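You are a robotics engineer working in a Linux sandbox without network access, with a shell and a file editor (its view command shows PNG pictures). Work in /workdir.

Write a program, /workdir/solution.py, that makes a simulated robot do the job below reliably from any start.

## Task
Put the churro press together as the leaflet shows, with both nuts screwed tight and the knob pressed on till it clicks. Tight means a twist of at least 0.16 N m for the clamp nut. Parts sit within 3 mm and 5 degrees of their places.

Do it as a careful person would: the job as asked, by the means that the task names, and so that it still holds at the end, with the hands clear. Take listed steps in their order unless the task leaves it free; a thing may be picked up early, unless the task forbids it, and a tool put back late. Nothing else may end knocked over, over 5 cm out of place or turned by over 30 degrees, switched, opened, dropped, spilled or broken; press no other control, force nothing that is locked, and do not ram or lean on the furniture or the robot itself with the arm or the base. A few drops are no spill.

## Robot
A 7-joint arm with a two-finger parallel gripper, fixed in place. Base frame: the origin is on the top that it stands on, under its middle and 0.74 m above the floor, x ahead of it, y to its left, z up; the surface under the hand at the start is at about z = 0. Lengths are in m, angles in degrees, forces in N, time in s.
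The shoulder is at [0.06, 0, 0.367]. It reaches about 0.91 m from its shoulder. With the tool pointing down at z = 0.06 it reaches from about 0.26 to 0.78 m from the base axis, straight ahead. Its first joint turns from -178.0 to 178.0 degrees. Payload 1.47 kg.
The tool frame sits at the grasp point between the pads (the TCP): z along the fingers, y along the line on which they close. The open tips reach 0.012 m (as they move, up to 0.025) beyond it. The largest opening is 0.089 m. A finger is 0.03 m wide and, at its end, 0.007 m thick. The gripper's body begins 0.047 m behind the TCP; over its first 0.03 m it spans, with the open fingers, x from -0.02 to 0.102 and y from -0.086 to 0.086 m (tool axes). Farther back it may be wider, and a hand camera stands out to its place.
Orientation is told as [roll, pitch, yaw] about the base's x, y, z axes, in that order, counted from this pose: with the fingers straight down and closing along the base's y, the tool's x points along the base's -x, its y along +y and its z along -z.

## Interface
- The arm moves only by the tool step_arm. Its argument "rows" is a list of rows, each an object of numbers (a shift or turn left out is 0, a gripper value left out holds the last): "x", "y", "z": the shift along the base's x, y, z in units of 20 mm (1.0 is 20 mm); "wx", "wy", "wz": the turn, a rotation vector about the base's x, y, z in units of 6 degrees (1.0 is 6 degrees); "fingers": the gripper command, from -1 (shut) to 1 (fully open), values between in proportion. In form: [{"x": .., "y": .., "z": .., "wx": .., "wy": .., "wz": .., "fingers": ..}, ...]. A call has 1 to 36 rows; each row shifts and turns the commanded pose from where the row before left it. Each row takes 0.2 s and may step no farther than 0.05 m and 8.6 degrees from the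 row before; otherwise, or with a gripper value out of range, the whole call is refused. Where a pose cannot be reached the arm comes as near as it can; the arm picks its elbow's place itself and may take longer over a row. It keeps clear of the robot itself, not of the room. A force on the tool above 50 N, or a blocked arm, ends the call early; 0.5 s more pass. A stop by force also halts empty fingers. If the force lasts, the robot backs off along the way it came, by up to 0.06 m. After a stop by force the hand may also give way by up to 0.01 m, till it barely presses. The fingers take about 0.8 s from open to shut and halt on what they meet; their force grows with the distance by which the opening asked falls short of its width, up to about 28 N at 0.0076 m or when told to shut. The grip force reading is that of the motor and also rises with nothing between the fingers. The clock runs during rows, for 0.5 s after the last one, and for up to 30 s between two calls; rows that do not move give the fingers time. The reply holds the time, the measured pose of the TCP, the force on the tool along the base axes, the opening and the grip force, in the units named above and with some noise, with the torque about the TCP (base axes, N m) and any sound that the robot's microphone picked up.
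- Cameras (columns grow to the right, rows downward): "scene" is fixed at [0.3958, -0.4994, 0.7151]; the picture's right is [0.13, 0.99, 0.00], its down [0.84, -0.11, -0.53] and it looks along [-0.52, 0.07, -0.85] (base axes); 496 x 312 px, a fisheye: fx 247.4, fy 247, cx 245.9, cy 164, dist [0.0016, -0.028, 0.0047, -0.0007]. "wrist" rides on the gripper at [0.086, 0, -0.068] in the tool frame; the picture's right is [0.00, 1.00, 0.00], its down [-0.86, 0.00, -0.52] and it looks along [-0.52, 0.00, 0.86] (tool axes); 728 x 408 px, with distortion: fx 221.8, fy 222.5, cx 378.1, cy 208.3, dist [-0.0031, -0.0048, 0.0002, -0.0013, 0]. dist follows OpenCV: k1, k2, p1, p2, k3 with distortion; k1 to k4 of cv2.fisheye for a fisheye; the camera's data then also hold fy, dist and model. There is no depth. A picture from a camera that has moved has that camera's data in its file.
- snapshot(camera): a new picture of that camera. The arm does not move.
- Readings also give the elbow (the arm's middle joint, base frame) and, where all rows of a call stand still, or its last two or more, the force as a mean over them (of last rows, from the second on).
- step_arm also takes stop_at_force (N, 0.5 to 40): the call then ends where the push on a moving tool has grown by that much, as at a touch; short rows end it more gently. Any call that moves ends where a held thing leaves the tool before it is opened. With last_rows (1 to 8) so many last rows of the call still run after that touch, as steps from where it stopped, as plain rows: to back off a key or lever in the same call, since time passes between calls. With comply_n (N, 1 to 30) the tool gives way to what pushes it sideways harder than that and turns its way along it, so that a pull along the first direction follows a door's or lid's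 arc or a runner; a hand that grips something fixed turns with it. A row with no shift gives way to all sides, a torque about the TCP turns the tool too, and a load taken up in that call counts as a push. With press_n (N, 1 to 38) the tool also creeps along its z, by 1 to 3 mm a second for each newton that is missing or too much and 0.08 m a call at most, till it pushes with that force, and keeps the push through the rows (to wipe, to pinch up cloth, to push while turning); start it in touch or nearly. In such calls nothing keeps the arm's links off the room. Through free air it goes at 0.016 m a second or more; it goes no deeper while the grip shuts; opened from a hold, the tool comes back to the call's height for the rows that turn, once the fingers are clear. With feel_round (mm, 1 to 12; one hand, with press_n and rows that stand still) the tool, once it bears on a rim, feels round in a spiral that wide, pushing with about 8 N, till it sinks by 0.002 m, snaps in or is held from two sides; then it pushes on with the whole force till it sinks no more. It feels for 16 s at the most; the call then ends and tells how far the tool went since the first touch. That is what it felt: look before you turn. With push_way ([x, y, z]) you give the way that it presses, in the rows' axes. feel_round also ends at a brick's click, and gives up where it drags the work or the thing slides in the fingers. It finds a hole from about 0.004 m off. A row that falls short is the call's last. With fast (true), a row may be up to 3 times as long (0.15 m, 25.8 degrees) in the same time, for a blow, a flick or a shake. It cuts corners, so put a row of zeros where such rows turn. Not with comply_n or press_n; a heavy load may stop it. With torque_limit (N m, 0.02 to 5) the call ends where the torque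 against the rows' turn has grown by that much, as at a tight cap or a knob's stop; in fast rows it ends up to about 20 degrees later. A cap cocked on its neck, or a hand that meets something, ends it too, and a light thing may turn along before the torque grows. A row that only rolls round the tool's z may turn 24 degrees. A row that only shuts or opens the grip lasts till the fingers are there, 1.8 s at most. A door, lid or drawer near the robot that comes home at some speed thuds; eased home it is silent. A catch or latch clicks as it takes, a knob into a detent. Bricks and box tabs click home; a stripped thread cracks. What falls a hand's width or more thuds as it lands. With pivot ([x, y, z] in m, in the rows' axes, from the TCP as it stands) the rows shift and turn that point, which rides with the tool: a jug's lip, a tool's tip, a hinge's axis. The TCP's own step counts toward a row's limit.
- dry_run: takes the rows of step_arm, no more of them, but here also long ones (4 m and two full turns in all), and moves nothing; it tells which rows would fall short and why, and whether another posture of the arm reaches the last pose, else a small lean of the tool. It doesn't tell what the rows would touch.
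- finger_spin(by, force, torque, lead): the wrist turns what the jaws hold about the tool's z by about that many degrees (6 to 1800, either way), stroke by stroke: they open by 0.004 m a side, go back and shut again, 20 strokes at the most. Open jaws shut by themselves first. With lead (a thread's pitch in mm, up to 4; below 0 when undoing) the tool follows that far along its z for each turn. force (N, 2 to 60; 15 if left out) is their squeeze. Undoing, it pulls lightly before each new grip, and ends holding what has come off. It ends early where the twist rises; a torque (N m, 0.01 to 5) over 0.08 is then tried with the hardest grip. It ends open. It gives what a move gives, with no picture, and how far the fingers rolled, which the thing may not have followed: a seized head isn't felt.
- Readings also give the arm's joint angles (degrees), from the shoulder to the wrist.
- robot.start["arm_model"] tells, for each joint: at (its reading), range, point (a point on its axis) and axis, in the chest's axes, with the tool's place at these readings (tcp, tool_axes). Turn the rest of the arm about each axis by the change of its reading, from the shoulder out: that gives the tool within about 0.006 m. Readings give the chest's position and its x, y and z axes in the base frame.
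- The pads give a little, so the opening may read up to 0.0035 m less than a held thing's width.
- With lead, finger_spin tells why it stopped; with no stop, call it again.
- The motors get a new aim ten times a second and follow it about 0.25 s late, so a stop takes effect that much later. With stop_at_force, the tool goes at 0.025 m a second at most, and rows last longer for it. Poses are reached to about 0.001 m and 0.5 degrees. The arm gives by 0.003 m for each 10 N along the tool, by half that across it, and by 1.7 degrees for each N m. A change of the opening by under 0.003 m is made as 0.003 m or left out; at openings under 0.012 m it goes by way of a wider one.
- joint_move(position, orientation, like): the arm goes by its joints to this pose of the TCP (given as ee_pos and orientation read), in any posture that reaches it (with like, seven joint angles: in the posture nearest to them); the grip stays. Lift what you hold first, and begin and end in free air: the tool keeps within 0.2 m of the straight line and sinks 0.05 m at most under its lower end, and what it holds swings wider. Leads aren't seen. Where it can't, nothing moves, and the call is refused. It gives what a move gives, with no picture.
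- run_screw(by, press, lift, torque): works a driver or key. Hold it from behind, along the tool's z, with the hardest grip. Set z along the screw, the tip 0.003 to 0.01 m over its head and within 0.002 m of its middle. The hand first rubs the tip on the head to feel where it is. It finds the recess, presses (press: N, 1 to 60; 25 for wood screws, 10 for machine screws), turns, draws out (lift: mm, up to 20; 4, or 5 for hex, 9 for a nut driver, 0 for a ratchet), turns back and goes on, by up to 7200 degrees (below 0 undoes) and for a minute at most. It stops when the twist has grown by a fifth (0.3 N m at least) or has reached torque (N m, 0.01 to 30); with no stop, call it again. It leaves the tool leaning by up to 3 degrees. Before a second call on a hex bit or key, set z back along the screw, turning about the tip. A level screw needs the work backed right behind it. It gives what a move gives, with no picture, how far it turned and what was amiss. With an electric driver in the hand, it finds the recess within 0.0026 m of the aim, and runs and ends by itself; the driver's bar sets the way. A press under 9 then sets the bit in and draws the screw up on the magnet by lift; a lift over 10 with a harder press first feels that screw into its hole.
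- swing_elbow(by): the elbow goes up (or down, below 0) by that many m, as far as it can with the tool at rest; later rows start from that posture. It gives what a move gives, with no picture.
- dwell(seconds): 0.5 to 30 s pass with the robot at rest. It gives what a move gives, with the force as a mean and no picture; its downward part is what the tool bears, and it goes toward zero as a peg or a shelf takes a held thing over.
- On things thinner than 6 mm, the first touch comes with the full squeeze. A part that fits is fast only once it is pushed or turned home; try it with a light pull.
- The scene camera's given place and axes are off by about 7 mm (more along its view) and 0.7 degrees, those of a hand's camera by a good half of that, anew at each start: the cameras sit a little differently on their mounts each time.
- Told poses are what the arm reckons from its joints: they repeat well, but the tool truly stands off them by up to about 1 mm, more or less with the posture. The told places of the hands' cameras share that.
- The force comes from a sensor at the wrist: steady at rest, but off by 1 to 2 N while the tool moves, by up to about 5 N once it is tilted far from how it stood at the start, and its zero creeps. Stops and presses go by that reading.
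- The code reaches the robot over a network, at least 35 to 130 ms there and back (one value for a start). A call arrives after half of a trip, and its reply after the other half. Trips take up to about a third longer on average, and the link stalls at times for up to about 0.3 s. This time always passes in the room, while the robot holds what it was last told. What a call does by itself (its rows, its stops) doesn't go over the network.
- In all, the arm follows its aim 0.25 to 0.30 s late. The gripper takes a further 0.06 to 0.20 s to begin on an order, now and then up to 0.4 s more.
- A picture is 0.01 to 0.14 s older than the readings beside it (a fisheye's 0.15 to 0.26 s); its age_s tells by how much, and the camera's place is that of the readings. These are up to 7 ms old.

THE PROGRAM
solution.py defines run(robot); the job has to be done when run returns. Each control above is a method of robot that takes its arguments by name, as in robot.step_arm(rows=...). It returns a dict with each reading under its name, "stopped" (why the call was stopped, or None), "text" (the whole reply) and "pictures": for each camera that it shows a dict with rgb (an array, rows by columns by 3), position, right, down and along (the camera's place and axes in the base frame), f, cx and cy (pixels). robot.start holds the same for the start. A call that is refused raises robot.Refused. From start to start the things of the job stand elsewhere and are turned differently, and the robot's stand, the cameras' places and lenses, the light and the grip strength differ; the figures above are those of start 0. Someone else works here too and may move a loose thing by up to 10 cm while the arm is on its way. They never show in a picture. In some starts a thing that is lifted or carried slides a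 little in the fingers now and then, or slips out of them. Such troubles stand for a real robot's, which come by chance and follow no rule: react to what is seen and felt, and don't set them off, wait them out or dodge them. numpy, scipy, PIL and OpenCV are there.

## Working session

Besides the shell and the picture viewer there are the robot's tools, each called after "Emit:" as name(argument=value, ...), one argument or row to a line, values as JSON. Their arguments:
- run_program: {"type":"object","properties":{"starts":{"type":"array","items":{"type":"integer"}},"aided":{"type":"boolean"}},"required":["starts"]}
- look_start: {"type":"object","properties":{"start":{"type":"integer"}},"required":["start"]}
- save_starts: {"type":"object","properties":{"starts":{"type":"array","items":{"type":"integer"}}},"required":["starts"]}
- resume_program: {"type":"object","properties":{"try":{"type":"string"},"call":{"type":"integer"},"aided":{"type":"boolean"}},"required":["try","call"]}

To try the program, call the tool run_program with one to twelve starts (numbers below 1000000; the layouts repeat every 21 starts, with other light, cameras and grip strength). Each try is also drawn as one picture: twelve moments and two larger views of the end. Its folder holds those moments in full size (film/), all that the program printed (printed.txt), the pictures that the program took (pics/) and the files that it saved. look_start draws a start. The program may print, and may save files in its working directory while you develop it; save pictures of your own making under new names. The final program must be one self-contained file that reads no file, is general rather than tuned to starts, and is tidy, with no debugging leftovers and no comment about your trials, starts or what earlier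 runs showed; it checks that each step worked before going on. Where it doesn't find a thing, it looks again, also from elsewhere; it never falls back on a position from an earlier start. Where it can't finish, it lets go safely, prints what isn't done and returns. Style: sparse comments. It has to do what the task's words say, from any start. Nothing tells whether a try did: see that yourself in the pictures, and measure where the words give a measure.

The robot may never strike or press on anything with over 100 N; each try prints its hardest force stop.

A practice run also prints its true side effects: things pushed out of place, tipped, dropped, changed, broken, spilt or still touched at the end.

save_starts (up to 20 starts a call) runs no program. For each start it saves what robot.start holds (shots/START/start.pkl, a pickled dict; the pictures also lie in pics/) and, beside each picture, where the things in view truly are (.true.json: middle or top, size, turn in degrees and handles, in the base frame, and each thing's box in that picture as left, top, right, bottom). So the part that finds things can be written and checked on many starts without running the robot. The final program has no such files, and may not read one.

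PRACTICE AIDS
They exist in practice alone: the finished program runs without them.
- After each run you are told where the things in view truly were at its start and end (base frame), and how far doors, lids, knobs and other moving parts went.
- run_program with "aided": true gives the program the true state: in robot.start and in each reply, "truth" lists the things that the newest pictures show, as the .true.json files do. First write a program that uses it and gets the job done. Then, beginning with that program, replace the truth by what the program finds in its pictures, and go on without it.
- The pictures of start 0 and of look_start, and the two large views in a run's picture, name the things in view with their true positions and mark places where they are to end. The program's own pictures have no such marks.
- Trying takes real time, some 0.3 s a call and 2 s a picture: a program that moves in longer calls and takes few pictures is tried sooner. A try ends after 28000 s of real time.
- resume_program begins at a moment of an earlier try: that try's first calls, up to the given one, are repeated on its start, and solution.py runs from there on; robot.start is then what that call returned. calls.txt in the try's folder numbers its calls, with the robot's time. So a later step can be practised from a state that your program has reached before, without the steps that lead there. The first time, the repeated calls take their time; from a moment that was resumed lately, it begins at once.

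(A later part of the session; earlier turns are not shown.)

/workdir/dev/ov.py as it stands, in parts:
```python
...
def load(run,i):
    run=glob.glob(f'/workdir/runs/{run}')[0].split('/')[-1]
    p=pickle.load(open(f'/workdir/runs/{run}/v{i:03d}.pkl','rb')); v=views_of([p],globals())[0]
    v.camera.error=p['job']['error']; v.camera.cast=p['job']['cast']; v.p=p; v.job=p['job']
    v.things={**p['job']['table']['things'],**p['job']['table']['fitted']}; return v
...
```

```bash
cd /workdir; cat src/e_table.py; cat dev/hook.py dev/resume.py dev/t_go.py; cat L S; ls runs | tail -30
```

```text
# ---------------------------------------------------------------- what lies where

LOOSE = ['pan', 'bar', 'plate', 'holder', 'nozzle', 'knob', 'ring', 'collar', 'barrel', 'plunger',
         'first nut', 'second nut']
LEAFLET_DEPTH, LEAFLET_TOP, LEAFLET_LEAN = 0.193, 0.265, 0.15
IN_REST = 0.004  # how high the nozzle hangs in its rest
SURE = {'barrel': 0.2, 'rest': 0.12}  # thin rims give low scores
MOUNT_CORNERS = np.array([[x, y, z] for x in (-0.14, 0.14) for y in (-0.13, 0.21) for z in (0.07, 0.1)])


def sure(name):
    return SURE.get(name, 0.42)


def columns_of(name, pose):
    if name == 'leaflet':
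        return [column(pose, (0.217, (LEAFLET_DEPTH - back) / 2), LEAFLET_TOP * min(1, (back + 0.02) / LEAFLET_LEAN),
                       at=(0, (LEAFLET_DEPTH + back) / 2)) for back in np.arange(0, LEAFLET_LEAN, 0.02)]
    if upright(pose):
        return [column(pose, solid.half, pose[2, 3] + solid.top, solid.corner, (solid.at, 0))
                for solid in sorted(shape(name).solids, reverse=True)]
    level = flat(0, 0, yaw_of(pose))
    hulls = [apply(inverse(level) @ pose, hull) for hull in shape(name).hulls]
    return [column(level, np.ptp(hull[:, :2], axis=0) / 2, hull[:, 2].max(), at=hull[:, :2].mean(axis=0))
            for hull in hulls]


def near(pose, reach):
    return lambda points: np.linalg.norm(points - pose[:2, 3], axis=-1) < reach


def turned_like(name, pose, other):
    """The same place of an upright part, turned as nearly like the other pose as its shape allows."""
    turn = wrap(2 * (yaw_of(pose) - yaw_of(other))) / 2 * shape(name).long
    return flat(*pose[:2, 3], yaw_of(other) + turn, other[2, 3] * upright(other))


class Table:
    """The table top, the wall behind it and the things that stand on it."""

    def __init__(self):
        self.top = None
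        self.wall = []
        self.things = {}
        self.fitted = {}

    def obstacles(self, but=None):
        columns = self.wall
        for name, pose in {**self.things, **self.fitted}.items():
            if name != but:
                columns = columns + columns_of(name, pose)
        return columns

    def map(self, views, middle, reach):
        blind = [MOUNT_CORNERS]
        if 'leaflet' in self.things:
            corners = [[x, y, z] for x in (-0.215, 0.215)
                       for y, z in ((-0.004, 0), (LEAFLET_DEPTH, 0), (LEAFLET_LEAN, LEAFLET_TOP + 0.008))]
            blind.append(apply(self.things['leaflet'], corners))
        blind += [apply(pose, hull) for name, pose in self.fitted.items() for hull in shape(name).hulls]
        return Map(views, middle, reach, blind)

    def room_for(self, name):
        """Tells for points whether the part's middle could be there."""
        def allowed(points):
            free = outside(points, self.top) < -0.01
            for other, pose in self.things.items():
                if other != name and {name, other} != {'rest', 'nozzle'}:
                    free &= outside(points, columns_of(other, pose)[0]) > 0.6 * shape(name).half[1]
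            for foot in (pillar(flat(0, 0), 0.125, 0), column(flat(0, 0.04), (0.12, 0.15), 0)):
                free &= outside(points, foot) > 0.01
            return free
        return allowed

    def find_room(self, views):
        whole = Map(views, (0.45, 0), 0.95)
        share, seen = whole.layer('wood', 0)
        wood = cv2.morphologyEx(np.uint8(share > 0.55), cv2.MORPH_OPEN, np.ones((11, 11)))
        _, labels, stats, _ = cv2.connectedComponentsWithStats(wood)
        if len(stats) < 2:
            raise Failed('the table is not in view')
        points = whole.grid[labels == 1 + stats[1:, cv2.CC_STAT_AREA].argmax()]
        middle, size, degrees = cv2.minAreaRect(np.float32(points))
        top = flat(*middle, np.radians(degrees))
        self.top = column(top, np.array(size) / 2, 0)

        # The leaflet leans at one side of the table, with the wall behind it.
        pale = whole.layer('pale', 0)[0] * (outside(whole.grid, self.top) < -0.02)
        patch = cv2.blur(np.float32(pale), (61, 61))
        spot = apply(inverse(top), [*whole.grid[np.unravel_index(patch.argmax(), patch.shape)], 0])
        across = int(size[1] < size[0])
        back = top @ flat(0, 0, across * np.pi / 2 + (spot[across] < 0) * np.pi) @ flat(size[across] / 2, 0, -np.pi / 2)
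        self.wall = [column(back, (2, 0.5), 2, at=(0, 0.495))]
        along = np.linspace(-0.206, 0.206, 41)
        probes = np.array([[x, y, 0] for y in (0.008, -0.008) for x in along]
                          + [[x, 0.006, 0] for x in np.r_[0.215:0.28:0.01, -0.215:-0.28:-0.01]])
        signs = np.r_[np.ones(41), -np.ones(len(probes) - 41)]
        covered = (0.5 - share) * seen.clip(0, 1)
        spot_x = apply(inverse(back) @ top, spot)[0]
        choices = [back @ flat(spot_x + x, y - LEAFLET_DEPTH, turn) for x in np.arange(-0.26, 0.26, 0.005)
                   for y in np.arange(-0.06, 0.03, 0.005) for turn in np.radians(np.arange(-4, 4.1, 2))]
        cells = (np.array([apply(pose, probes)[:, :2] for pose in choices]) - whole.corner) / CELL
        self.things['leaflet'] = choices[(sample(covered, cells) @ signs).argmax()]

    def find(self, views, names, middle=(0.42, 0), reach=0.85):
        """Looks for these things afresh; gives the names of those that it did not find."""
        area, missing = self.map(views, middle, reach), []
        for name in names:
            self.things.pop(name, None)
        for name in names:
            score, pose = area.find(name, self.room_for(name))
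            if score > sure(name):
                self.things[name] = pose
            else:
                missing.append(name)
        return missing

    def toppled(self, views, name, spot):
        """How well the part matches at the spot, and its pose if it lies toppled there."""
        part, allowed = shape(name), self.room_for(name)
        close = near(frame(spot), 0.03 + part.height / 2)
        score, pose = self.map(views, spot, 0.045 + part.height).study(name, lambda at: close(at) & allowed(at))
        return score, None if upright(pose) or score < 0.52 else pose

    def find_again(self, views, name, middle=(0.42, 0), reach=0.85):
        """Looks for a part that has moved and may have toppled; True if it is found."""
        missing = self.find(views, [name], middle, reach)
        if len(shape(name).tilts) > 1 and (missing or shape(name).height > 0.1):
            area, results = self.map(views, middle, reach), []
            patches = area.layer(shape(name).flank, 0.015)[0] * self.room_for(name)(area.grid)
            patches = cv2.GaussianBlur(patches, (0, 0), 0.6 * shape(name).half[0] / CELL)
            while len(results) < 5 and patches.max() > 0.3:
                spot = area.grid[np.unravel_index(patches.argmax(), patches.shape)]
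                patches[near(frame(spot), 0.06)(area.grid)] = 0
                results.append(self.toppled(views, name, spot))
            pose = max(results, key=lambda result: result[0], default=(0, None))[1]
            if pose is not None:
                self.things[name] = pose
        return name in self.things

    def refresh(self, views):
        """Follows the upright loose things that these views show."""
        for name in LOOSE:
            pose = self.things.get(name)
            if pose is None or not upright(pose) or min(gap(view.hand, pose) for view in views) > 0.3:
                continue
            area = self.map(views, pose[:2, 3], 0.14 + shape(name).half[0])
            if area.covers(name, pose) > 0.85:
                here, there = area.find(name, near(pose, 0.012)), area.find(name, self.room_for(name))
                score, found = there if there[0] > here[0] + 0.2 else here
                if score > 1.2 * sure(name):
                    self.things[name] = turned_like(name, found, pose)

    def locate_upright(self, view, name):
        part, pose = shape(name), self.things[name]
        pose = pose if upright(pose) else flat(*part.middle(pose)[:2], yaw_of(pose))
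        score, found = self.map([view], pose[:2, 3], 0.04 + part.half[0]).find(name, near(pose, 0.02))
        if score < sure(name):
            return None, 0.0
        fits = []
        for guess in (pose, turned_like(name, found, pose)):
            guess = best_placed(view, part.edges, around(guess, 0.008))
            if name == 'nozzle':
                lifted = fit([view], part.edges, guess, [0.005, 0.005, 0.005, 0, 0, 0], reaches=(4, 3, 2))[0]
                guess = flat(*lifted[:2, 3], heading(pose), IN_REST * (lifted[2, 3] > IN_REST / 2))
            fits.append(fit([view], part.edges, guess, [0.005, 0.005, 0, 0, 0, 0.06 * part.long], reaches=(4, 3, 2, 1.5)))
        return max(fits, key=lambda result: result[1])

    def locate(self, views, name):
        """The exact pose of a thing from close by, or None if it is not about where it was."""
        part, before = shape(name), self.things[name]
        pose, share = self.locate_upright(views[-1], name)
        if share < 0.65 and len(part.tilts) > 1:
            lying = self.toppled(views, name, part.middle(before)[:2])[1]
            if lying is not None:
                reversible = len(part.solids) == 1 and lying[:2, 2] @ before[:2, 2] < 0
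                yaw = yaw_of(before) if tilt_of(lying) > 3 else yaw_of(lying) + np.pi * reversible
                return part.resting(part.middle(lying), yaw, tilt_of(lying))
        if share < 0.35:
            return None
        if name == 'pan' and contrast(views[-1], PAN_MOUTH, pose) < 3.5:
            return part.resting(pose[:2, 3], yaw_of(pose), np.pi)
        return pose

    def gripped(self, view, name, grasp):
        """The pose of a part that the fingers have closed on and centred; None for a long one not seen there."""
        closing = grasp.hand[:3, 1]
        pose = shifted(self.things[name], closing * (closing @ (view.hand[:3, 3] - grasp.hand[:3, 3])))
        if not upright(pose):
            return pose
        found, share = fit([view], shape(name).edges, pose, [0.0004, 0.002, 0.0015, 0, 0, 0.03 * shape(name).long],
                           flat(*pose[:2, 3], yaw_of(grasp.hand)), reaches=(4, 3, 2, 1.5))
        return found if share > 0.3 else None if shape(name).long else pose

# ---- dev hooks
import pickle, time, traceback, functools
np.set_printoptions(precision=4, suppress=True, linewidth=200)
STD = ('clock','ee_pos','orientation','ft_force','moment','opening','finger_force','joint angles','elbow','chest position','chest axes',"joints allow a turn about the tool's z of",'mean force')
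LOG = open('log.txt', 'w')
def log(*a):
    print(*a, file=LOG); LOG.flush()
def short(x):
    if isinstance(x, np.ndarray) and x.shape == (4, 4):
        return '<%.1f %.1f %.1f h%.1f t%.1f>' % (*(x[:3, 3] * 1e3), np.degrees(yaw_of(x)), np.degrees(tilt_of(x)))
    if isinstance(x, Step): return x.name
    if isinstance(x, (tuple, list)): return '(' + ' '.join(short(y) for y in x[:8]) + ')'
    if isinstance(x, float): return '%.4g' % x
    if isinstance(x, View): return 'v%d' % x.n
    return str(x)[:60]
class Spy:
    n = 0
    def __init__(s, r):
        s.r = r; s.start = r.start; s.Refused = r.Refused; s.calls = 0; s.last = r.start
    def __getattr__(s, name):
        def f(**k):
            try:
                out = getattr(s.r, name)(**k)
            except s.r.Refused as e:
                log('   REFUSED', name, str(e)[:300]); raise
            s.calls += 1
            if name == 'snapshot':
                d = dict(out['pictures'][k['camera']]); d['state'] = {a: b for a, b in s.last.items() if a not in ('pictures', 'arm_model')}; d['truth'] = out.get('truth')
                j = JOB[0]; d['job'] = dict(seat=j.camera.seat, grip=j.grip and tuple(j.grip), error=j.camera.error, cast=j.camera.cast, table=dict(j.table.__dict__), name=j.name, held=j.held, holding=j.arm.holding)
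                pickle.dump(d, open(f'v{Spy.n:03d}.pkl', 'wb')); log(f'   #{s.calls} picture v{Spy.n:03d}'); Spy.n += 1
            elif name == 'dry_run':
                log(f'   #{s.calls} dry', out['text'][:160].replace('\n', ' '))
            else:
                s.last = l = out
                extra = [x.replace('the force on the tool changed by as much as was asked; the commanded pose now', 'FORCE').replace('stopped in row', 'stop')[:400] for x in l['text'].split('\n') if x.split(':')[0] not in STD]
                opts = {a: (len(b) if a == 'rows' else b) for a, b in k.items() if a not in ('position', 'orientation', 'like')}
                log(f'   #{s.calls}', name[:5], *opts.values(), 't', l['clock'], l['ee_pos'], l['orientation'], 'F', l['ft_force'], 'M', l['moment'], 'op', l['opening'], l['finger_force'], 'J', [round(j) for j in l['joint angles']], extra or '')
            return out
        return f
JOB = []
def spy_on(cls, names, after=None):
    for n in names.split():
        if not hasattr(cls, n): continue
        def w(old, n):
            @functools.wraps(old)
            def f(self, *a, **k):
                log('>', n, *map(short, a))
                try: r = old(self, *a, **k)
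                except Failed as e:
                    log('!', n, type(e).__name__, e); raise
                log('<', n, short(r), *([short(after(self))] if after else [])); return r
            return f
        setattr(cls, n, w(getattr(cls, n), n))
spy_on(Job, 'survey search hover_over set_down take turn_for put_in screw_down press_on verify fit_part mend regrip is_down follow_stand put_away leave feel_round spot_for_held')
spy_on(Job, 'close_on check_held', lambda j: j.held)
spy_on(Job, 'lower', lambda j: j.arm.pose @ j.held)
spy_on(Job, 'get_bearings', lambda j: (j.stand, j.camera.error))
spy_on(Table, 'locate')
_vi = View.__init__
def _v(self, *a): _vi(self, *a); self.n = Spy.n - 1
View.__init__ = _v
_fit = fit
def fit(views, edges, pose, *a, **k):
    r = _fit(views, edges, pose, *a, **k)
    if len(views) == 1: log('  fit', short(r[0]), 'inhand', short(inverse(views[0].hand) @ r[0]), '%.2f' % r[1])
    return r
_way = way
def way(start, end, opening, obstacles, load=None, lowest=0.0):
    r = _way(start, end, opening, obstacles, load, lowest)
    m = r and min([crossing_room(p, opening, obstacles, load) for p in r[1]] + [1])
    if r is None or m < 0.02: log('  WAY', m and round(m, 4), short(start), short(end))
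    return r
_ji = Job.__init__
def _j(self, r): _ji(self, r); JOB.append(self)
Job.__init__ = _j
_run = run
def run(robot):
    try: _run(Spy(robot))
    except Exception:
        log(traceback.format_exc()); print(traceback.format_exc().split('\n')[-2])
def restored(robot, run, idx):
    p = pickle.load(open(f'/workdir/runs/{run}/v{idx:03d}.pkl', 'rb')); s = p['job']; spy = Spy(robot)
    spy.start = spy.last = dict(p['state'], pictures={'wrist': p}); j = Job(spy)
    j.camera.error, j.camera.cast = s['error'], s['cast']; j.table.__dict__.update(s['table'])
    if 'seat' in s: j.camera.seat = s['seat']
    j.name, j.held, j.arm.holding = s['name'], s['held'], s['holding']
    if j.name: j.grip = Grip(*s['grip']) if s.get('grip') else [g for g in grips(j.name) if g.fits][0]
    j.arm.rest(); j.arm.aim = j.arm.pose
    if j.arm.holding: j.held_view = j.look()
    return j
def guarded(f):
    def run(robot):
        try: f(robot)
        except Exception:
            log(traceback.format_exc()); print(traceback.format_exc().split('\n')[-2])
    return run
@guarded
def run(robot):
    j = restored(robot, '024_start22', 13)
    for step in STEPS[:1]: j.fit_part(step)
    keep = settings
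    def tipped(name, pose, hand, opening, want):
        held = inverse(hand) @ pose
        turned = frame([0], rotation(-hand[:3, 1] * want) @ hand[:3, :3])
        if turned[2, 0] < 0: turned = frame([0], rotation(hand[:3, 1] * want) @ hand[:3, :3])
        foot = apply(turned @ held, shape(name).points)[:, 2].min()
        fall = max(0, foot - lowest_of(placed(turned, finger_spheres(round(opening, 3)))), foot + 0.008 - lowest_of(placed(turned, HAND_SPHERES)))
        return [(0, raised(turned, fall - foot))]
    for name in ['nozzle', 'holder', 'knob', 'barrel', 'plunger', 'collar', 'first nut']:
        try:
            j.take(name)
            globals()['settings'] = lambda *a: tipped(*a, np.radians(62)); j.set_down(); globals()['settings'] = keep
            j.arm.rest(2); j.look(); log('TOPPLED', name)
            j.take(name); j.set_down(); log('DONE', name)
        except Failed as e:
            globals()['settings'] = keep
            log('FAILED', e); j.leave()
    j.survey(14)
#!/bin/bash
# L run 'from-pattern' lines width
sed -n "/$2/,\$p" /workdir/runs/$1/log.txt | grep -v ' dry every' | sed -E 's/ J \[[^]]*\]//; s/FORCE lies on the row.s line, as far along as the tool got/FORCE/; s/; the commanded pose is now the measured one//; s/ \(\([^)]*\) [^)]*\)//' | cut -c1-${4:-200} | head -${3:-40}
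#!/bin/bash
# S run-glob : troubles per run
for d in /workdir/runs/$1; do echo "== $(basename $d) $(grep -c '> fit_part' $d/log.txt) parts; $(tail -1 $d/printed.txt | cut -c1-150)"
awk '/> fit_part/{p=$3 $4} /left the tool/{print "  LOST",p,$1,$0~/thud/?"thud":"", substr($0,index($0,"["),28)} /< check_held True/{s=s" slid:"p} /< locate None/{s=s" nolocate:"p} /< hover_over None/{s=s" rehover:"p} /< close_on False/{s=s" noclose:"p} /> set_down/{s=s" aside:"p} /> feel_round/{s=s" feel:"p} /> search/{s=s" search:"p} END{print "  "s}' $d/log.txt; done
018_start2
019_start3
019_start7
019_start9
020_start7
020_start9
021_start15
021_start9
022_start21
022_start22
022_start23
022_start24
022_start25
022_start26
022_start27
022_start28
022_start29
022_start31
022_start32
022_start33
023_start22
023_start26
024_start20
024_start22
024_start28
024_start29
024_start32
024_start33
025_start22
026_start22
```

```bash
cd /workdir; grep -n "TOPPLED\|DONE\|FAILED" runs/026_start22/log.txt; ./L 026_start22 'TOPPLED barrel' 90 220; cat dev/vm.py
```

```text
182:TOPPLED nozzle
258:DONE nozzle
294:FAILED the part slipped out of the fingers
341:TOPPLED knob
414:DONE knob
454:TOPPLED barrel
585:FAILED the barrel could not be taken
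631:TOPPLED plunger
648:FAILED there is no room to take the plunger
677:FAILED there is no room to take the collar
699:FAILED there is no room to take the first nut
TOPPLED barrel
> take barrel
> hover_over barrel ()
   #278 step_ 14 t 622.0 [0.4477, -0.1416, 0.2808] [0.0, 0.0, 160.2] F [-0.6, -0.6, -0.7] M [0.11, -0.06, -0.01] op 0.0631 0.1 
   #279 step_ 6 t 623.9 [0.5166, -0.1655, 0.2806] [0.3, 19.8, 160.2] F [-0.3, -0.6, -0.9] M [0.12, -0.06, 0.01] op 0.0631 0.0 
   #280 picture v046
   #281 step_ 1 t 625.2 [0.5165, -0.1655, 0.2806] [0.3, 19.8, 160.2] F [-0.2, -0.7, -0.8] M [0.13, -0.04, 0.01] op 0.0691 0.2 
   #282 step_ 6 6 t 633.3 [0.5162, -0.1656, 0.0971] [0.3, 19.8, 160.2] F [0.0, -0.5, -0.5] M [0.11, 0.0, -0.01] op 0.0691 0.1 
   #283 picture v047
> locate (v46 v47) barrel
< locate <606.2 -195.5 25.5 h160.0 t90.0>
< hover_over (<540.9 -171.7 40.8 h160.0 t160.0> False)
> close_on barrel (<540.9 -171.7 40.8 h160.0 t160.0> False)
   #284 step_ 1 t 635.1 [0.5261, -0.1668, 0.0831] [0.3, 19.8, 160.2] F [-0.4, -1.0, -0.2] M [0.2, -0.04, 0.03] op 0.0691 0.1 
   #285 step_ 13 4 t 638.3 [0.5408, -0.1709, 0.0416] [-0.2, 20.0, 160.1] F [-0.1, -0.5, -0.6] M [0.12, -0.01, 0.0] op 0.0691 0.0 
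   #286 step_ 1 t 639.6 [0.5408, -0.1709, 0.0416] [-0.2, 20.0, 160.0] F [-0.1, -0.5, -0.4] M [0.12, -0.02, 0.0] op 0.0504 28.0 
   #287 picture v048
   #288 step_ 5 t 641.4 [0.5398, -0.1717, 0.0866] [-0.2, 20.0, 160.0] F [-0.1, -0.5, -1.8] M [0.12, 0.0, -0.01] op 0.0504 27.6 
< close_on True <60.5 0.3 39.1 h0.0 t109.9>
> set_down
> spot_for_held 0
   #290 dry would fall short: row 17 (row 17: joint 4 at its end (1 is at the shoulder); short by 0.057 m and 0.0 degrees; another posture of the arm reaches the last pose)
   #292 dry would fall short: row 16 (row 16: joint 4 at its end (1 is at the shoulder); short by 0.057 m and 0.0 degrees; another posture of the arm reaches the last pose)
   #294 dry would fall short: row 16 (row 16: joint 4 at its end (1 is at the shoulder); short by 0.057 m and 0.0 degrees; another posture of the arm reaches the last pose)
< spot_for_held (<577.0 180.3 81.4 h90.0 t136.0>))
   #297 step_ 14 t 646.8 [0.5875, -0.0132, 0.2808] [-25.7, -4.0, 128.5] F [-0.4, -0.5, -1.7] M [0.14, -0.03, -0.04] op 0.0504 27.8 
   #298 step_ 10 t 649.4 [0.5761, 0.1809, 0.2805] [-0.3, -43.9, 90.4] F [-0.8, -0.8, -2.0] M [0.18, -0.06, -0.1] op 0.0504 28.3 
   #299 joint t 650.6 [0.5771, 0.18, 0.2801] [0.2, -44.2, 90.1] F [-0.2, -0.5, -2.1] M [0.15, 0.0, -0.05] op 0.0504 28.0 
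   #300 step_ 5 4 t 658.2 [0.5769, 0.1805, 0.1068] [0.0, -44.0, 90.0] F [-0.6, -0.7, -1.5] M [0.11, -0.05, -0.09] op 0.0504 28.0 
   #301 step_ 7 2 t 660.3 [0.5772, 0.1806, 0.0875] [0.1, -44.0, 89.9] F [-0.5, -1.1, -1.7] M [0.16, -0.04, -0.08] op 0.0504 27.8 
   #302 step_ 13 1.5 t 663.0 [0.5771, 0.1808, 0.0817] [0.0, -44.0, 90.0] F [-0.5, -0.8, 0.0] M [0.14, 0.0, -0.05] op 0.0504 27.7 ["stop 11: FORCE"]
   #303 step_ 1 t 664.3 [0.5771, 0.1808, 0.0816] [0.0, -44.0, 90.0] F [-0.2, -0.8, -0.4] M [0.14, 0.0, -0.05] op 0.0691 0.1 
   #304 dwell 0.5 t 665.4 [0.5771, 0.1808, 0.0817] [0.0, -44.0, 90.0] F [-0.2, -0.8, -0.5] M [0.15, -0.01, -0.04] op 0.0691 0.1 
   #305 step_ 5 t 667.0 [0.5768, 0.1316, 0.1319] [0.0, -44.0, 89.9] F [-0.6, -0.9, -1.1] M [0.23, -0.04, -0.1] op 0.0691 0.1 
< set_down None
> hover_over barrel ()
   #307 step_ 14 t 670.6 [0.577, 0.16, 0.2801] [-17.2, -14.0, 144.3] F [-0.4, -0.8, -0.6] M [0.15, -0.02, -0.04] op 0.0691 0.1 
   #308 step_ 11 t 673.5 [0.5769, 0.1876, 0.2802] [-0.2, 0.0, -165.4] F [0.0, -0.7, -0.5] M [0.11, 0.03, -0.02] op 0.0691 0.0 
   #309 picture v049
< hover_over None
> hover_over barrel ()
   #311 step_ 6 t 676.2 [0.4426, 0.3007, 0.28] [0.1, 0.1, -135.3] F [0.5, -1.0, -0.5] M [0.18, 0.1, -0.02] op 0.0691 0.1 
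   #312 joint t 677.3 [0.4435, 0.3005, 0.2799] [0.1, 0.0, -135.4] F [0.0, -0.9, -0.1] M [0.16, 0.03, -0.01] op 0.0691 0.0 
   #313 picture v050
< hover_over None
> hover_over barrel ()
   #315 step_ 3 t 679.5 [0.4119, 0.3348, 0.2797] [0.1, 0.1, -135.4] F [0.1, -0.8, -0.7] M [0.14, 0.04, -0.02] op 0.0691 0.1 
   #316 picture v051
   #317 step_ 1 t 681.1 [0.4112, 0.3353, 0.2796] [0.1, 0.1, -135.4] F [-0.2, -0.9, -0.4] M [0.15, -0.01, -0.01] op 0.0631 0.1 
   #318 step_ 4 6 t 686.5 [0.4117, 0.3351, 0.1653] [0.1, 0.0, -135.4] F [-0.3, -0.5, -0.7] M [0.09, -0.01, -0.01] op 0.0631 0.0 
   #319 picture v052
> locate (v51 v52) barrel
< locate None
   #320 step_ 4 t 689.0 [0.4114, 0.3353, 0.2795] [0.0, 0.1, -135.4] F [-0.3, -1.1, -0.5] M [0.18, -0.01, -0.02] op 0.0631 0.1 
   #321 step_ 1 t 690.5 [0.4117, 0.3357, 0.28] [0.1, 0.1, -135.4] F [-0.2, -0.7, -0.2] M [0.12, -0.01, -0.01] op 0.0888 0.0 
   #322 picture v053
< hover_over None
> hover_over barrel ()
   #324 step_ 2 t 692.0 [0.4034, 0.344, 0.2798] [0.1, 0.1, -134.9] F [0.4, -0.8, -0.5] M [0.14, 0.08, -0.02] op 0.0888 0.1 
   #325 picture v054
   #326 step_ 1 t 693.8 [0.4036, 0.3438, 0.2798] [0.0, 0.1, -134.9] F [0.4, -0.8, -0.4] M [0.16, 0.07, -0.02] op 0.0628 0.1 
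   #327 step_ 4 6 t 699.2 [0.4035, 0.3431, 0.1651] [0.1, 0.1, -134.9] F [-0.1, -0.4, -0.5] M [0.08, 0.01, -0.01] op 0.0628 0.2 
   #328 picture v055
> locate (v54 v55) barrel
< locate None
   #329 step_ 4 t 701.6 [0.4038, 0.3433, 0.2794] [0.0, 0.1, -134.9] F [-0.2, -0.6, -0.4] M [0.11, -0.01, -0.01] op 0.0628 0.1 
   #330 step_ 1 t 702.8 [0.4043, 0.3436, 0.2804] [0.0, 0.2, -134.9] F [-0.3, -0.5, -0.4] M [0.09, -0.01, -0.01] op 0.0888 0.1 
   #331 picture v056
< hover_over None
> hover_over barrel ()
   #333 step_ 2 t 704.3 [0.4016, 0.3439, 0.28] [0.0, 0.2, -134.9] F [0.2, -0.9, -0.5] M [0.15, 0.05, -0.02] op 0.0888 0.1 
   #334 picture v057
   #335 step_ 1 t 706.2 [0.4017, 0.3439, 0.28] [0.0, 0.2, -134.9] F [0.2, -1.0, -0.5] M [0.17, 0.06, -0.02] op 0.0628 0.1 
   #336 step_ 4 6 t 711.6 [0.4016, 0.3436, 0.1655] [0.1, 0.1, -134.9] F [-0.1, -0.8, -0.8] M [0.14, 0.01, -0.01] op 0.0628 0.1 
   #337 picture v058
> locate (v57 v58) barrel
< locate None
   #338 step_ 4 t 714.0 [0.4015, 0.3432, 0.2798] [0.0, 0.3, -135.0] F [0.5, -0.6, -1.5] M [0.12, 0.1, -0.01] op 0.0628 0.0 
   #339 step_ 1 t 715.2 [0.4016, 0.3434, 0.2799] [0.0, 0.2, -135.0] F [0.5, -0.9, -1.0] M [0.16, 0.11, -0.02] op 0.0888 0.1 
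   #340 picture v059
< hover_over None
> hover_over barrel ()
   #342 picture v060
   #343 step_ 1 t 717.6 [0.4016, 0.3434, 0.2798] [0.0, 0.2, -135.0] F [0.5, -0.9, -1.0] M [0.16, 0.11, -0.02] op 0.0628 0.1 
   #344 step_ 4 6 t 723.0 [0.4018, 0.3435, 0.1658] [0.0, 0.1, -134.9] F [-0.1, -0.6, -0.1] M [0.11, 0.0, -0.02] op 0.0628 0.0 
   #345 picture v061
> locate (v60 v61) barrel
< locate None
   #346 step_ 3 t 725.2 [0.401, 0.3434, 0.2413] [0.0, 0.1, -134.9] F [-0.2, -0.8, -1.0] M [0.16, 0.0, -0.01] op 0.0628 0.0 
   #347 step_ 1 t 726.4 [0.402, 0.3433, 0.2418] [0.0, 0.2, -134.9] F [-0.1, -0.4, -0.6] M [0.08, 0.01, -0.01] op 0.0888 0.0 
import sys,pickle,cv2,numpy as np,glob
# vm.py out cols scale crop(0/1) run:idx,idx ...
out,cols,sc,crop=sys.argv[1],int(sys.argv[2]),float(sys.argv[3]),int(sys.argv[4]); T=[]
for a in sys.argv[5:]:
    run,idx=a.split(':')
    for i in idx.split(','):
        im=pickle.load(open(f'/workdir/runs/{run}/v{int(i):03d}.pkl','rb'))['rgb'][...,::-1]
        if crop: im=im[60:408,190:550]
        im=cv2.resize(im,None,fx=sc,fy=sc,interpolation=cv2.INTER_CUBIC if sc>1 else cv2.INTER_AREA)
        cv2.putText(im,run+':'+i,(3,12),0,.45,(0,255,255)); T.append(im)
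while len(T)%cols: T.append(T[0]*0)
cv2.imwrite(out,np.vstack([np.hstack(T[i:i+cols]) for i in range(0,len(T),cols)]))
```

```bash
cd /workdir/dev; python3 vm.py /tmp/a.png 2 1 0 026_start22:47,48,49,50,52,53
```

```text
(no output)
```

View /tmp/a.png

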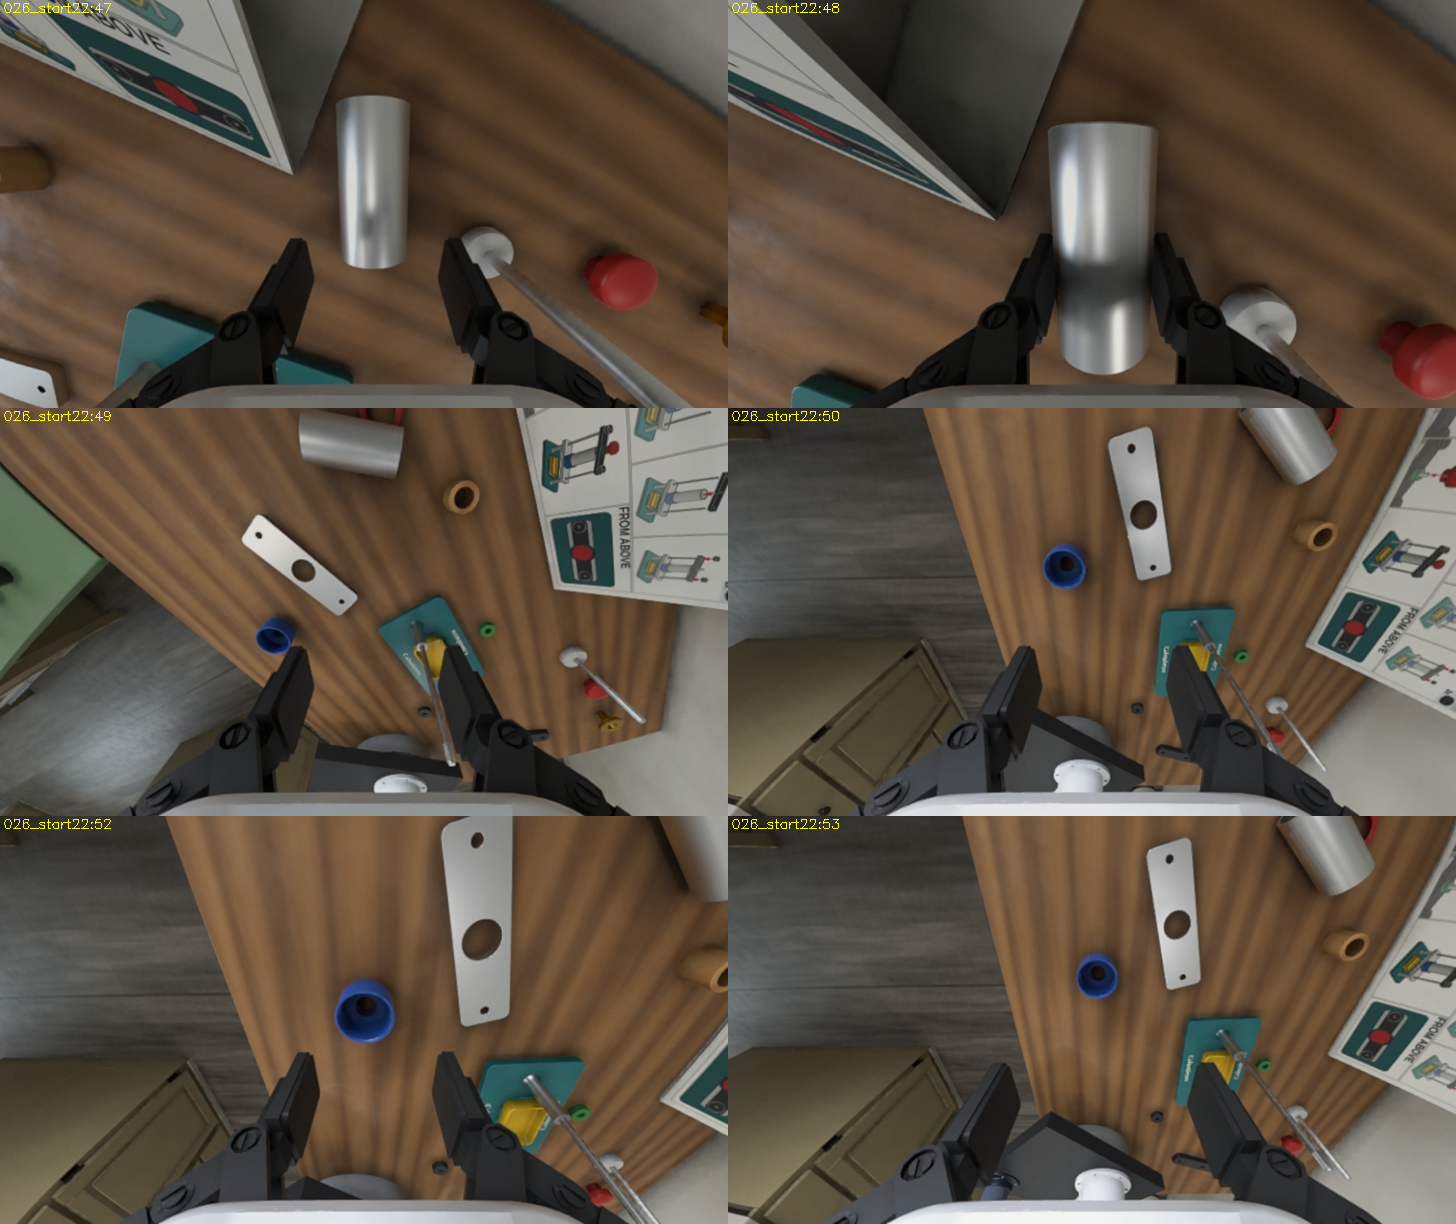

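```bash
cd /workdir; ./L 026_start22 'DONE knob' 1 10; sed -n 586,660p runs/026_start22/log.txt | cut -c1-260; cat dev/t19.py dev/ov.py; sed -n 1,30p dev/t16.py; python3 -c "
import pickle
s=pickle.load(open('shots/0/start.pkl','rb'))
for j in s['arm_model']['joints']: print(j)
"
```

```text
DONE knob
> leave
   #367 step_ 5 t 753.6 [0.4034, 0.3455, 0.3297] [0.0, 0.1, -134.9] F [0.1, -0.7, -0.5] M [0.11, 0.02, -0.01] op 0.0888 0.1 J [38, 3, 8, 113, 0, 64, 0] 
   #368 step_ 4 t 755.1 [0.4038, 0.3454, 0.3796] [0.0, 0.1, -134.9] F [0.2, -0.9, -0.8] M [0.15, 0.04, -0.01] op 0.0888 0.1 J [37, 2, 8, 106, 0, 72, 0] 
   #369 step_ 1 t 755.9 [0.4037, 0.3454, 0.3794] [0.0, 0.1, -134.9] F [0.1, -0.8, -0.7] M [0.14, 0.04, -0.01] op 0.0888 0.0 J [37, 2, 8, 106, 0, 72, 0] 
< leave None
> take plunger
> hover_over plunger ()
   #370 dry every row is in reach
   #371 step_ 14 t 759.7 [0.5023, -0.1771, 0.2921] [-0.1, 0.1, 159.3] F [0.1, -0.8, -0.8] M [0.13, 0.03, -0.02] op 0.0888 0.1 J [1, 4, -23, 119, 2, 58, -2] 
   #372 joint t 761.1 [0.5024, -0.1766, 0.2924] [-0.1, 0.1, 159.3] F [-0.1, -0.6, -0.4] M [0.11, 0.01, -0.02] op 0.0888 0.0 J [-16, 3, -6, 119, 0, 58, -2] 
   #373 step_ 3 t 762.4 [0.4645, -0.2471, 0.2798] [0.0, 0.0, 149.9] F [-0.2, -0.4, -0.7] M [0.09, -0.01, -0.01] op 0.0888 0.1 J [-21, 4, -11, 121, 1, 56, -2] 
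   #374 picture v069
   #375 step_ 1 t 764.5 [0.4647, -0.2466, 0.2799] [0.0, 0.1, 150.0] F [-0.3, -0.5, -0.7] M [0.09, -0.02, -0.02] op 0.0211 0.1 J [-20, 4, -11, 121, 1, 56, -2] 
   #376 step_ 3 6 t 768.1 [0.4646, -0.2469, 0.2108] [0.0, 0.0, 150.0] F [-0.2, -0.7, -0.5] M [0.13, -0.02, -0.01] op 0.0211 0.0 J [-26, 10, -5, 125, 1, 45, -2] 
   #377 picture v070
> locate (v69 v70) plunger
  fit <464.1 -247.6 0.0 h-0.0 t0.0> inhand <0.1 0.8 210.9 h150.0 t179.9> 0.82
  fit <464.1 -247.6 0.0 h-0.0 t0.0> inhand <0.1 0.8 210.9 h150.0 t179.9> 0.84
< locate <464.1 -247.6 0.0 h-0.0 t0.0>
< hover_over (<464.1 -247.6 150.9 h150.0 t180.0> ((0 0) 5.76 0.009 0.126 0.012 True) True)
> close_on plunger (<464.1 -247.6 150.9 h150.0 t180.0> ((0 0) 5.76 0.009 0.126 0.012 True) True)
   #378 step_ 1 t 769.1 [0.4639, -0.2476, 0.1959] [0.0, 0.0, 150.0] F [-0.2, -0.7, -0.5] M [0.14, -0.01, -0.01] op 0.0211 0.1 J [-26, 12, -5, 126, 2, 42, -3] 
   #379 step_ 13 4 t 772.4 [0.4638, -0.2478, 0.1505] [0.0, 0.0, 150.0] F [-0.3, -0.4, -0.4] M [0.07, -0.02, -0.01] op 0.0211 0.1 J [-26, 17, -5, 128, 3, 35, -3] 
   #380 step_ 1 t 773.6 [0.4638, -0.2478, 0.1505] [0.0, 0.0, 150.0] F [-0.1, -0.3, -0.3] M [0.09, -0.03, 0.0] op 0.01 28.1 J [-26, 17, -5, 128, 3, 35, -3] 
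   #381 picture v071
  fit <464.1 -247.6 0.4 h-0.0 t0.0> inhand <0.6 -0.5 150.2 h150.0 t179.9> 0.69
   #382 step_ 5 t 775.4 [0.4647, -0.2477, 0.1955] [0.0, 0.0, 150.0] F [0.0, -0.7, -1.0] M [0.12, 0.02, -0.01] op 0.01 28.1 J [-26, 12, -6, 126, 2, 42, -3] 
< close_on True <0.6 -0.5 150.2 h150.0 t179.9>
< take None
> set_down
> spot_for_held 0
   #383 dry every row is in reach
   #384 dry every row is in reach
< spot_for_held (<427.1 -212.7 88.9 h150.0 t118.0> ((<464.1 -247.6 195.8 h150.0 t180.0> <464.1 -247.6 220.0 h150.0 t180.0> <464.1 -247.6 220.0 h150.0 t180.0> <445.8 -229.9 220.0 h150.0 t180.0> <427.1 -212.7 220.0 h150.0 t180.0> <427.1 -212.7 220.0 h150.0 t173.
   #385 step_ 14 t 779.2 [0.4266, -0.2126, 0.2199] [-0.4, 61.8, 150.0] F [-0.2, -1.5, -1.1] M [0.22, -0.02, 0.15] op 0.01 27.9 J [-36, 22, 5, 169, 0, -72, -2] 
   #386 step_ 2 t 780.3 [0.4267, -0.2132, 0.219] [-0.1, 62.0, 150.2] F [-0.2, -1.3, -1.3] M [0.19, -0.04, 0.14] op 0.01 28.0 J [-36, 22, 5, 169, 0, -73, -2] 
   #387 step_ 3 4 t 785.2 [0.4268, -0.2124, 0.1132] [-0.1, 62.1, 150.2] F [0.1, -0.3, -0.8] M [0.15, 0.03, 0.01] op 0.01 27.7 J [-34, 54, 3, 155, -1, -91, -3] 
   #388 step_ 7 2 t 787.3 [0.427, -0.2126, 0.0941] [-0.1, 62.1, 150.2] F [0.0, -0.9, -1.0] M [0.18, 0.0, 0.08] op 0.01 27.6 J [-34, 58, 3, 152, -1, -92, -3] 
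   #389 step_ 13 1.5 t 789.8 [0.4274, -0.2126, 0.0893] [-0.1, 62.4, 150.1] F [0.0, -1.1, 0.2] M [0.13, -0.12, 0.1] op 0.01 27.4 J [-34, 60, 3, 151, -1, -93, -3] ["stop 10: FORCE lies on the row's line, as far along as the tool got"]
   #390 step_ 1 t 791.1 [0.4274, -0.2126, 0.0894] [-0.3, 61.9, 150.0] F [0.0, -1.1, -0.1] M [0.17, -0.03, 0.1] op 0.0208 0.1 J [-34, 59, 3, 152, -1, -92, -3] 
   #391 dwell 0.5 t 792.2 [0.4274, -0.2126, 0.0893] [-0.3, 61.9, 150.0] F [0.0, -1.0, -0.2] M [0.16, -0.03, 0.1] op 0.0208 0.0 J [-34, 59, 3, 152, -1, -92, -3] 
   #392 step_ 5 t 793.9 [0.3734, -0.1818, 0.1227] [-0.2, 61.8, 149.8] F [-0.2, -0.8, -0.4] M [0.13, -0.07, 0.08] op 0.0208 0.1 J [-98, 89, 47, 166, -12, -95, -75] 
< set_down None
   #393 dwell 2 t 796.5 [0.3729, -0.1818, 0.1219] [-0.2, 61.8, 149.8] F [-0.1, -0.9, -0.5] M [0.14, -0.08, 0.07] op 0.0208 0.1 J [-98, 89, 46, 166, -13, -95, -75] 
   #394 picture v072
TOPPLED plunger
> take plunger
> hover_over plunger ()
   #395 step_ 5 t 798.3 [0.3731, -0.1817, 0.1592] [-0.1, 62.1, 150.0] F [0.0, -0.9, 0.0] M [0.16, -0.02, 0.08] op 0.0208 0.0 J [-105, 91, 57, 171, -5, -95, -83] ["out of reach, approached as far as the arm can: row 5 (row 5: the arm would meet the robot's body
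   #396 step_ 16 t 799.2 [0.3731, -0.1819, 0.1594] [0.0, 62.2, 150.0] F [0.1, -1.0, -0.1] M [0.17, -0.02, 0.08] op 0.0208 0.0 J [-105, 91, 57, 171, -5, -95, -83] ["out of reach, approached as far as the arm can: row 1 (row 1: the arm would meet the robot's bod
   #397 step_ 1 t 800.8 [0.3731, -0.1819, 0.1593] [0.0, 62.2, 150.1] F [0.1, -1.2, -0.2] M [0.17, -0.03, 0.1] op 0.0888 0.2 J [-105, 91, 57, 171, -5, -95, -83] 
   #398 dry would fall short: row 1, 2, 3, 4, 5, 6, 7, 8, 9, 10, 11, 12, 13, 14, 15 (row 1: the arm would meet the robot's body; short by 0.037 m and 0.0 degrees; another p
   #399 dry would fall short: row 1, 2, 3, 4, 5, 6, 7, 8, 9, 10, 11, 12, 13, 14 (row 1: the arm would meet the robot's body; short by 0.074 m and 0.0 degrees; another postu
   #400 dry would fall short: row 1, 2, 3, 4, 5, 6, 7, 8, 9, 10, 11, 12, 13 (row 1: the arm would meet the robot's body; short by 0.074 m and 0.0 degrees; another posture o
   #401 dry would fall short: row 1, 2, 3, 4, 5, 6, 7, 8, 9, 10, 11, 12, 13, 14, 15, 16, 17, 18, 19, 20, 21, 22, 23, 24, 25 (row 1: the arm would meet the robot's body; sho
   #402 dry would fall short: row 1, 2, 3, 4, 5, 6, 7, 8, 9, 10, 11, 12, 13, 14, 15, 16, 17, 18, 19, 20, 21, 22, 23, 24, 25, 26 (row 1: the arm would meet the robot's body;
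   #403 dry would fall short: row 1, 2, 3, 4, 5, 6, 7, 8, 9, 10, 11, 12, 13, 14, 15, 16, 17, 18, 19, 20, 21, 22, 23, 24 (row 1: the arm would meet the robot's body; short b
   #404 dry would fall short: row 1, 2, 3, 4, 5, 6, 7, 8, 9, 10, 11, 12, 13, 14, 15, 16, 17, 18, 19, 20, 21, 22, 23, 24, 25, 26, 27 (row 1: the arm would meet the robot's b
  WAY 0.019 <373.1 -181.9 159.4 h150.0 t117.8> <516.7 -263.0 89.7 h150.1 t160.0>
   #405 dry would fall short: row 1, 2, 3, 4, 5, 6, 7, 8, 9, 10, 11, 12, 13, 14, 15, 16, 17 (row 1: the arm would meet the robot's body; short by 0.08 m and 0.0 degrees; an
! hover_over Failed there is no room to take the plunger
! take Failed there is no room to take the plunger
FAILED there is no room to take the plunger
> leave
   #406 step_ 5 t 803.5 [0.3731, -0.1819, 0.1593] [0.0, 62.2, 150.0] F [0.1, -1.0, -0.2] M [0.16, -0.03, 0.08] op 0.0888 0.2 J [-105, 91, 57, 171, -5, -95, -83] ["out of reach, approached as far as the arm can: row 1 (row 1: the arm would meet the robot's body
   #407 step_ 16 t 804.4 [0.3731, -0.1819, 0.1593] [0.0, 62.2, 150.0] F [0.0, -1.1, -0.1] M [0.18, -0.02, 0.11] op 0.0888 0.0 J [-105, 91, 57, 171, -5, -95, -83] ["out of reach, approached as far as the arm can: row 1 (row 1: the arm would meet the robot's bod
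   #408 step_ 1 t 805.2 [0.3731, -0.1819, 0.1593] [0.0, 62.2, 150.1] F [0.0, -1.1, 0.0] M [0.18, -0.02, 0.1] op 0.0888 0.1 J [-105, 91, 57, 171, -5, -95, -83] 
< leave None
> take collar
> hover_over collar ()
   #409 step_ 5 t 806.1 [0.3731, -0.1819, 0.1593] [0.0, 62.2, 150.1] F [0.0, -1.1, -0.1] M [0.18, -0.04, 0.1] op 0.0888 0.1 J [-105, 91, 57, 171, -5, -95, -83] ["out of reach, approached as far as the arm can: row 1 (row 1: the arm would meet the robot's body;
   #410 step_ 16 t 807.0 [0.3731, -0.1819, 0.1593] [0.0, 62.2, 150.1] F [0.1, -1.1, -0.1] M [0.17, -0.02, 0.1] op 0.0888 0.0 J [-105, 91, 57, 171, -5, -95, -83] ["out of reach, approached as far as the arm can: row 1 (row 1: the arm would meet the robot's body
   #411 step_ 1 t 807.8 [0.3731, -0.1819, 0.1593] [0.0, 62.2, 150.1] F [0.1, -1.1, -0.2] M [0.18, -0.02, 0.09] op 0.0888 0.0 J [-105, 91, 57, 171, -5, -95, -83] 
   #412 dry would fall short: row 1, 2, 3, 4, 5, 6, 7, 8, 9, 10, 11, 12, 13, 14, 15 (row 1: the arm would meet the robot's body; short by 0.039 m and 0.0 degrees; another p
   #413 dry would fall short: row 1, 2, 3, 4, 5, 6, 7, 8, 9, 10, 11, 12, 13, 14, 15 (row 1: the arm would meet the robot's body; short by 0.039 m and 0.0 degrees; another p
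from t16 import *
# simulate righting offline
v=load('023_start26',12); T=table_of(v)
import itertools
for name,tilt in [('pan',180),('nozzle',180),('nozzle',64),('nozzle',90),('holder',180),('holder',90),('knob',180),('knob',51),('barrel',90),('plunger',97),('collar',90),('first nut',90)]:
  for yaw in (0,90,180):
    if tilt==180 and yaw and name!='pan': continue
    part=shape(name); T.things[name]=part.resting((0.35,-0.62*0-0.42),np.radians(yaw),np.radians(tilt)); keep=dict(T.things); T.things={k:p for k,p in T.things.items() if k in(name,'stand','leaflet')}; line=''; t=time.time()
    for rep in range(4):
        p=T.things[name]
        if upright(p): break
        G=grasps(name,p,T.obstacles(but=name))
        if not G: line+=' nograsp'; break
        g=G[0]; held=inverse(g.hand)@p; op=g.grip.width+g.grip.spare
        S=settings(name,p,g.hand,g.grip.width); hand=None
        for k,(c,s) in enumerate(S[:9:2]):
            hand=next(resting_places(name,held,s,g.hand,op,T),None)
            if hand is not None: break
        sl=lambda h: np.degrees(np.arctan2(h[2,0],-h[2,2]))
        if hand is None: line+=' lean %.0f nospot %s'%(sl(g.hand),[round(sl(s)) for c,s in S[:9:2]]); break
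        q=hand@held; line+=' | lean %.0f->%.0f (k%d) tilt %.0f fall %.1f'%(sl(g.hand),sl(hand),k,np.degrees(tilt_of(q)),1e3*apply(q,part.points)[:,2].min())
        tl=min(part.tilts,key=lambda t:abs(t-tilt_of(q))); T.things[name]=part.resting(part.middle(q),np.arctan2(q[1,2],q[0,2]),tl)
    print(name,tilt,yaw,line,'%.1fs'%(time.time()-t)); T.things=keep; del T.things[name]
# ov.py cols scale half run:idx:name[:mode] ...   mode: h = as held, t = table/fitted pose, f = refit free
from lib import *
exec(src('a','b','c','d','e','f','g','h')); is_long=lambda n:shape(n).long
def load(run,i):
    run=glob.glob(f'/workdir/runs/{run}')[0].split('/')[-1]
    p=pickle.load(open(f'/workdir/runs/{run}/v{i:03d}.pkl','rb')); v=views_of([p],globals())[0]
    v.camera.error=p['job']['error']; v.camera.cast=p['job']['cast']; v.p=p; v.job=p['job']
    v.things={**p['job']['table']['things'],**p['job']['table']['fitted']}; return v
if __name__=='__main__':
    cols,sc,half=map(int,sys.argv[1:4]); out=[]
    for a in sys.argv[4:]:
        run,idx,name,*mode=a.split(':')
        for i in map(int,idx.split(',')):
            v=load(run,i); n=name.replace('_',' '); E=PARTS[kind(n)].edges
            pose=v.hand@v.job['held'] if v.job['holding'] and v.job['name']==n else v.things[n]
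            if 'f' in mode: pose,sh=fit([v],E,best_placed(v,E,around(pose,.005)),[.004,.004,0,0,0,.05*is_long(n)])
            out.append(overlay(globals(),v,E,pose,sc,half,f'{run}:{i}'))
    sheet(out,cols)
from ov import *
import time
def draw(v,name,pose,label,sc=2,half=85):
    part=shape(name); c=v.project(part.middle(pose)).round().astype(int)
    M=np.float32([[sc,0,sc*(half-c[0])+(sc-1)/2],[0,sc,sc*(half-c[1])+(sc-1)/2]])
    im=cv2.warpAffine(v.rgb[...,::-1].copy(),M,(2*half*sc,2*half*sc),flags=cv2.INTER_CUBIC)
    for h in part.hulls:
        cv2.polylines(im,[cv2.convexHull(np.int32(v.project(apply(pose,h))@M[:,:2].T+M[:,2]))],True,(255,0,255))
    cv2.putText(im,label,(3,12),0,.45,(0,255,255)); return im
def table_of(v):
    T=Table(); T.__dict__.update(v.job['table']); return T
if __name__=='__main__':
  out=[]
  for run,idx,name,at in [('023_start26',(44,45),'barrel',None),('023_start26',(50,51),'plunger',None),('023_start26',(50,51),'knob','barrel'),('023_start22',(56,57),'plunger',None),('023_start26',(65,66,67,68),'plunger',None),('023_start26',(65,66,67,68),'barrel',None),('023_start26',(65,66,67,68),'knob','barrel'),
     ('023_start22',(10,11),'nozzle',None),('023_start22',(13,14),'holder',None),('023_start22',(21,22),'knob',None),('023_start22',(52,53),'plunger',None),('023_start22',(58,59),'collar',None),('023_start22',(61,62),'first nut',None),('023_start26',(40,41),'barrel',None)]:
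    V=[load(run,i) for i in idx]; T=table_of(V[-1]); m=shape(at or name).middle(T.things[at or name]); t=time.time()
    area=T.map(V,m,0.08+shape(name).height); s,p=area.study(name,near(frame(m),0.08))
    print(run,idx,name,'%.2f'%s,shape(name).middle(p),np.degrees([yaw_of(p),tilt_of(p)]).round(),'%.1fs'%(time.time()-t))
    out.append(draw(V[-1] if len(V)<3 else V[2],name,p,name))
  sheet(out,5)Traceback (most recent call last):
  File "<string>", line 4, in <module>
    for j in s['arm_model']['joints']: print(j)
             ~~~~~~~~~~~~~~^^^^^^^^^^
KeyError: 'joints'
```

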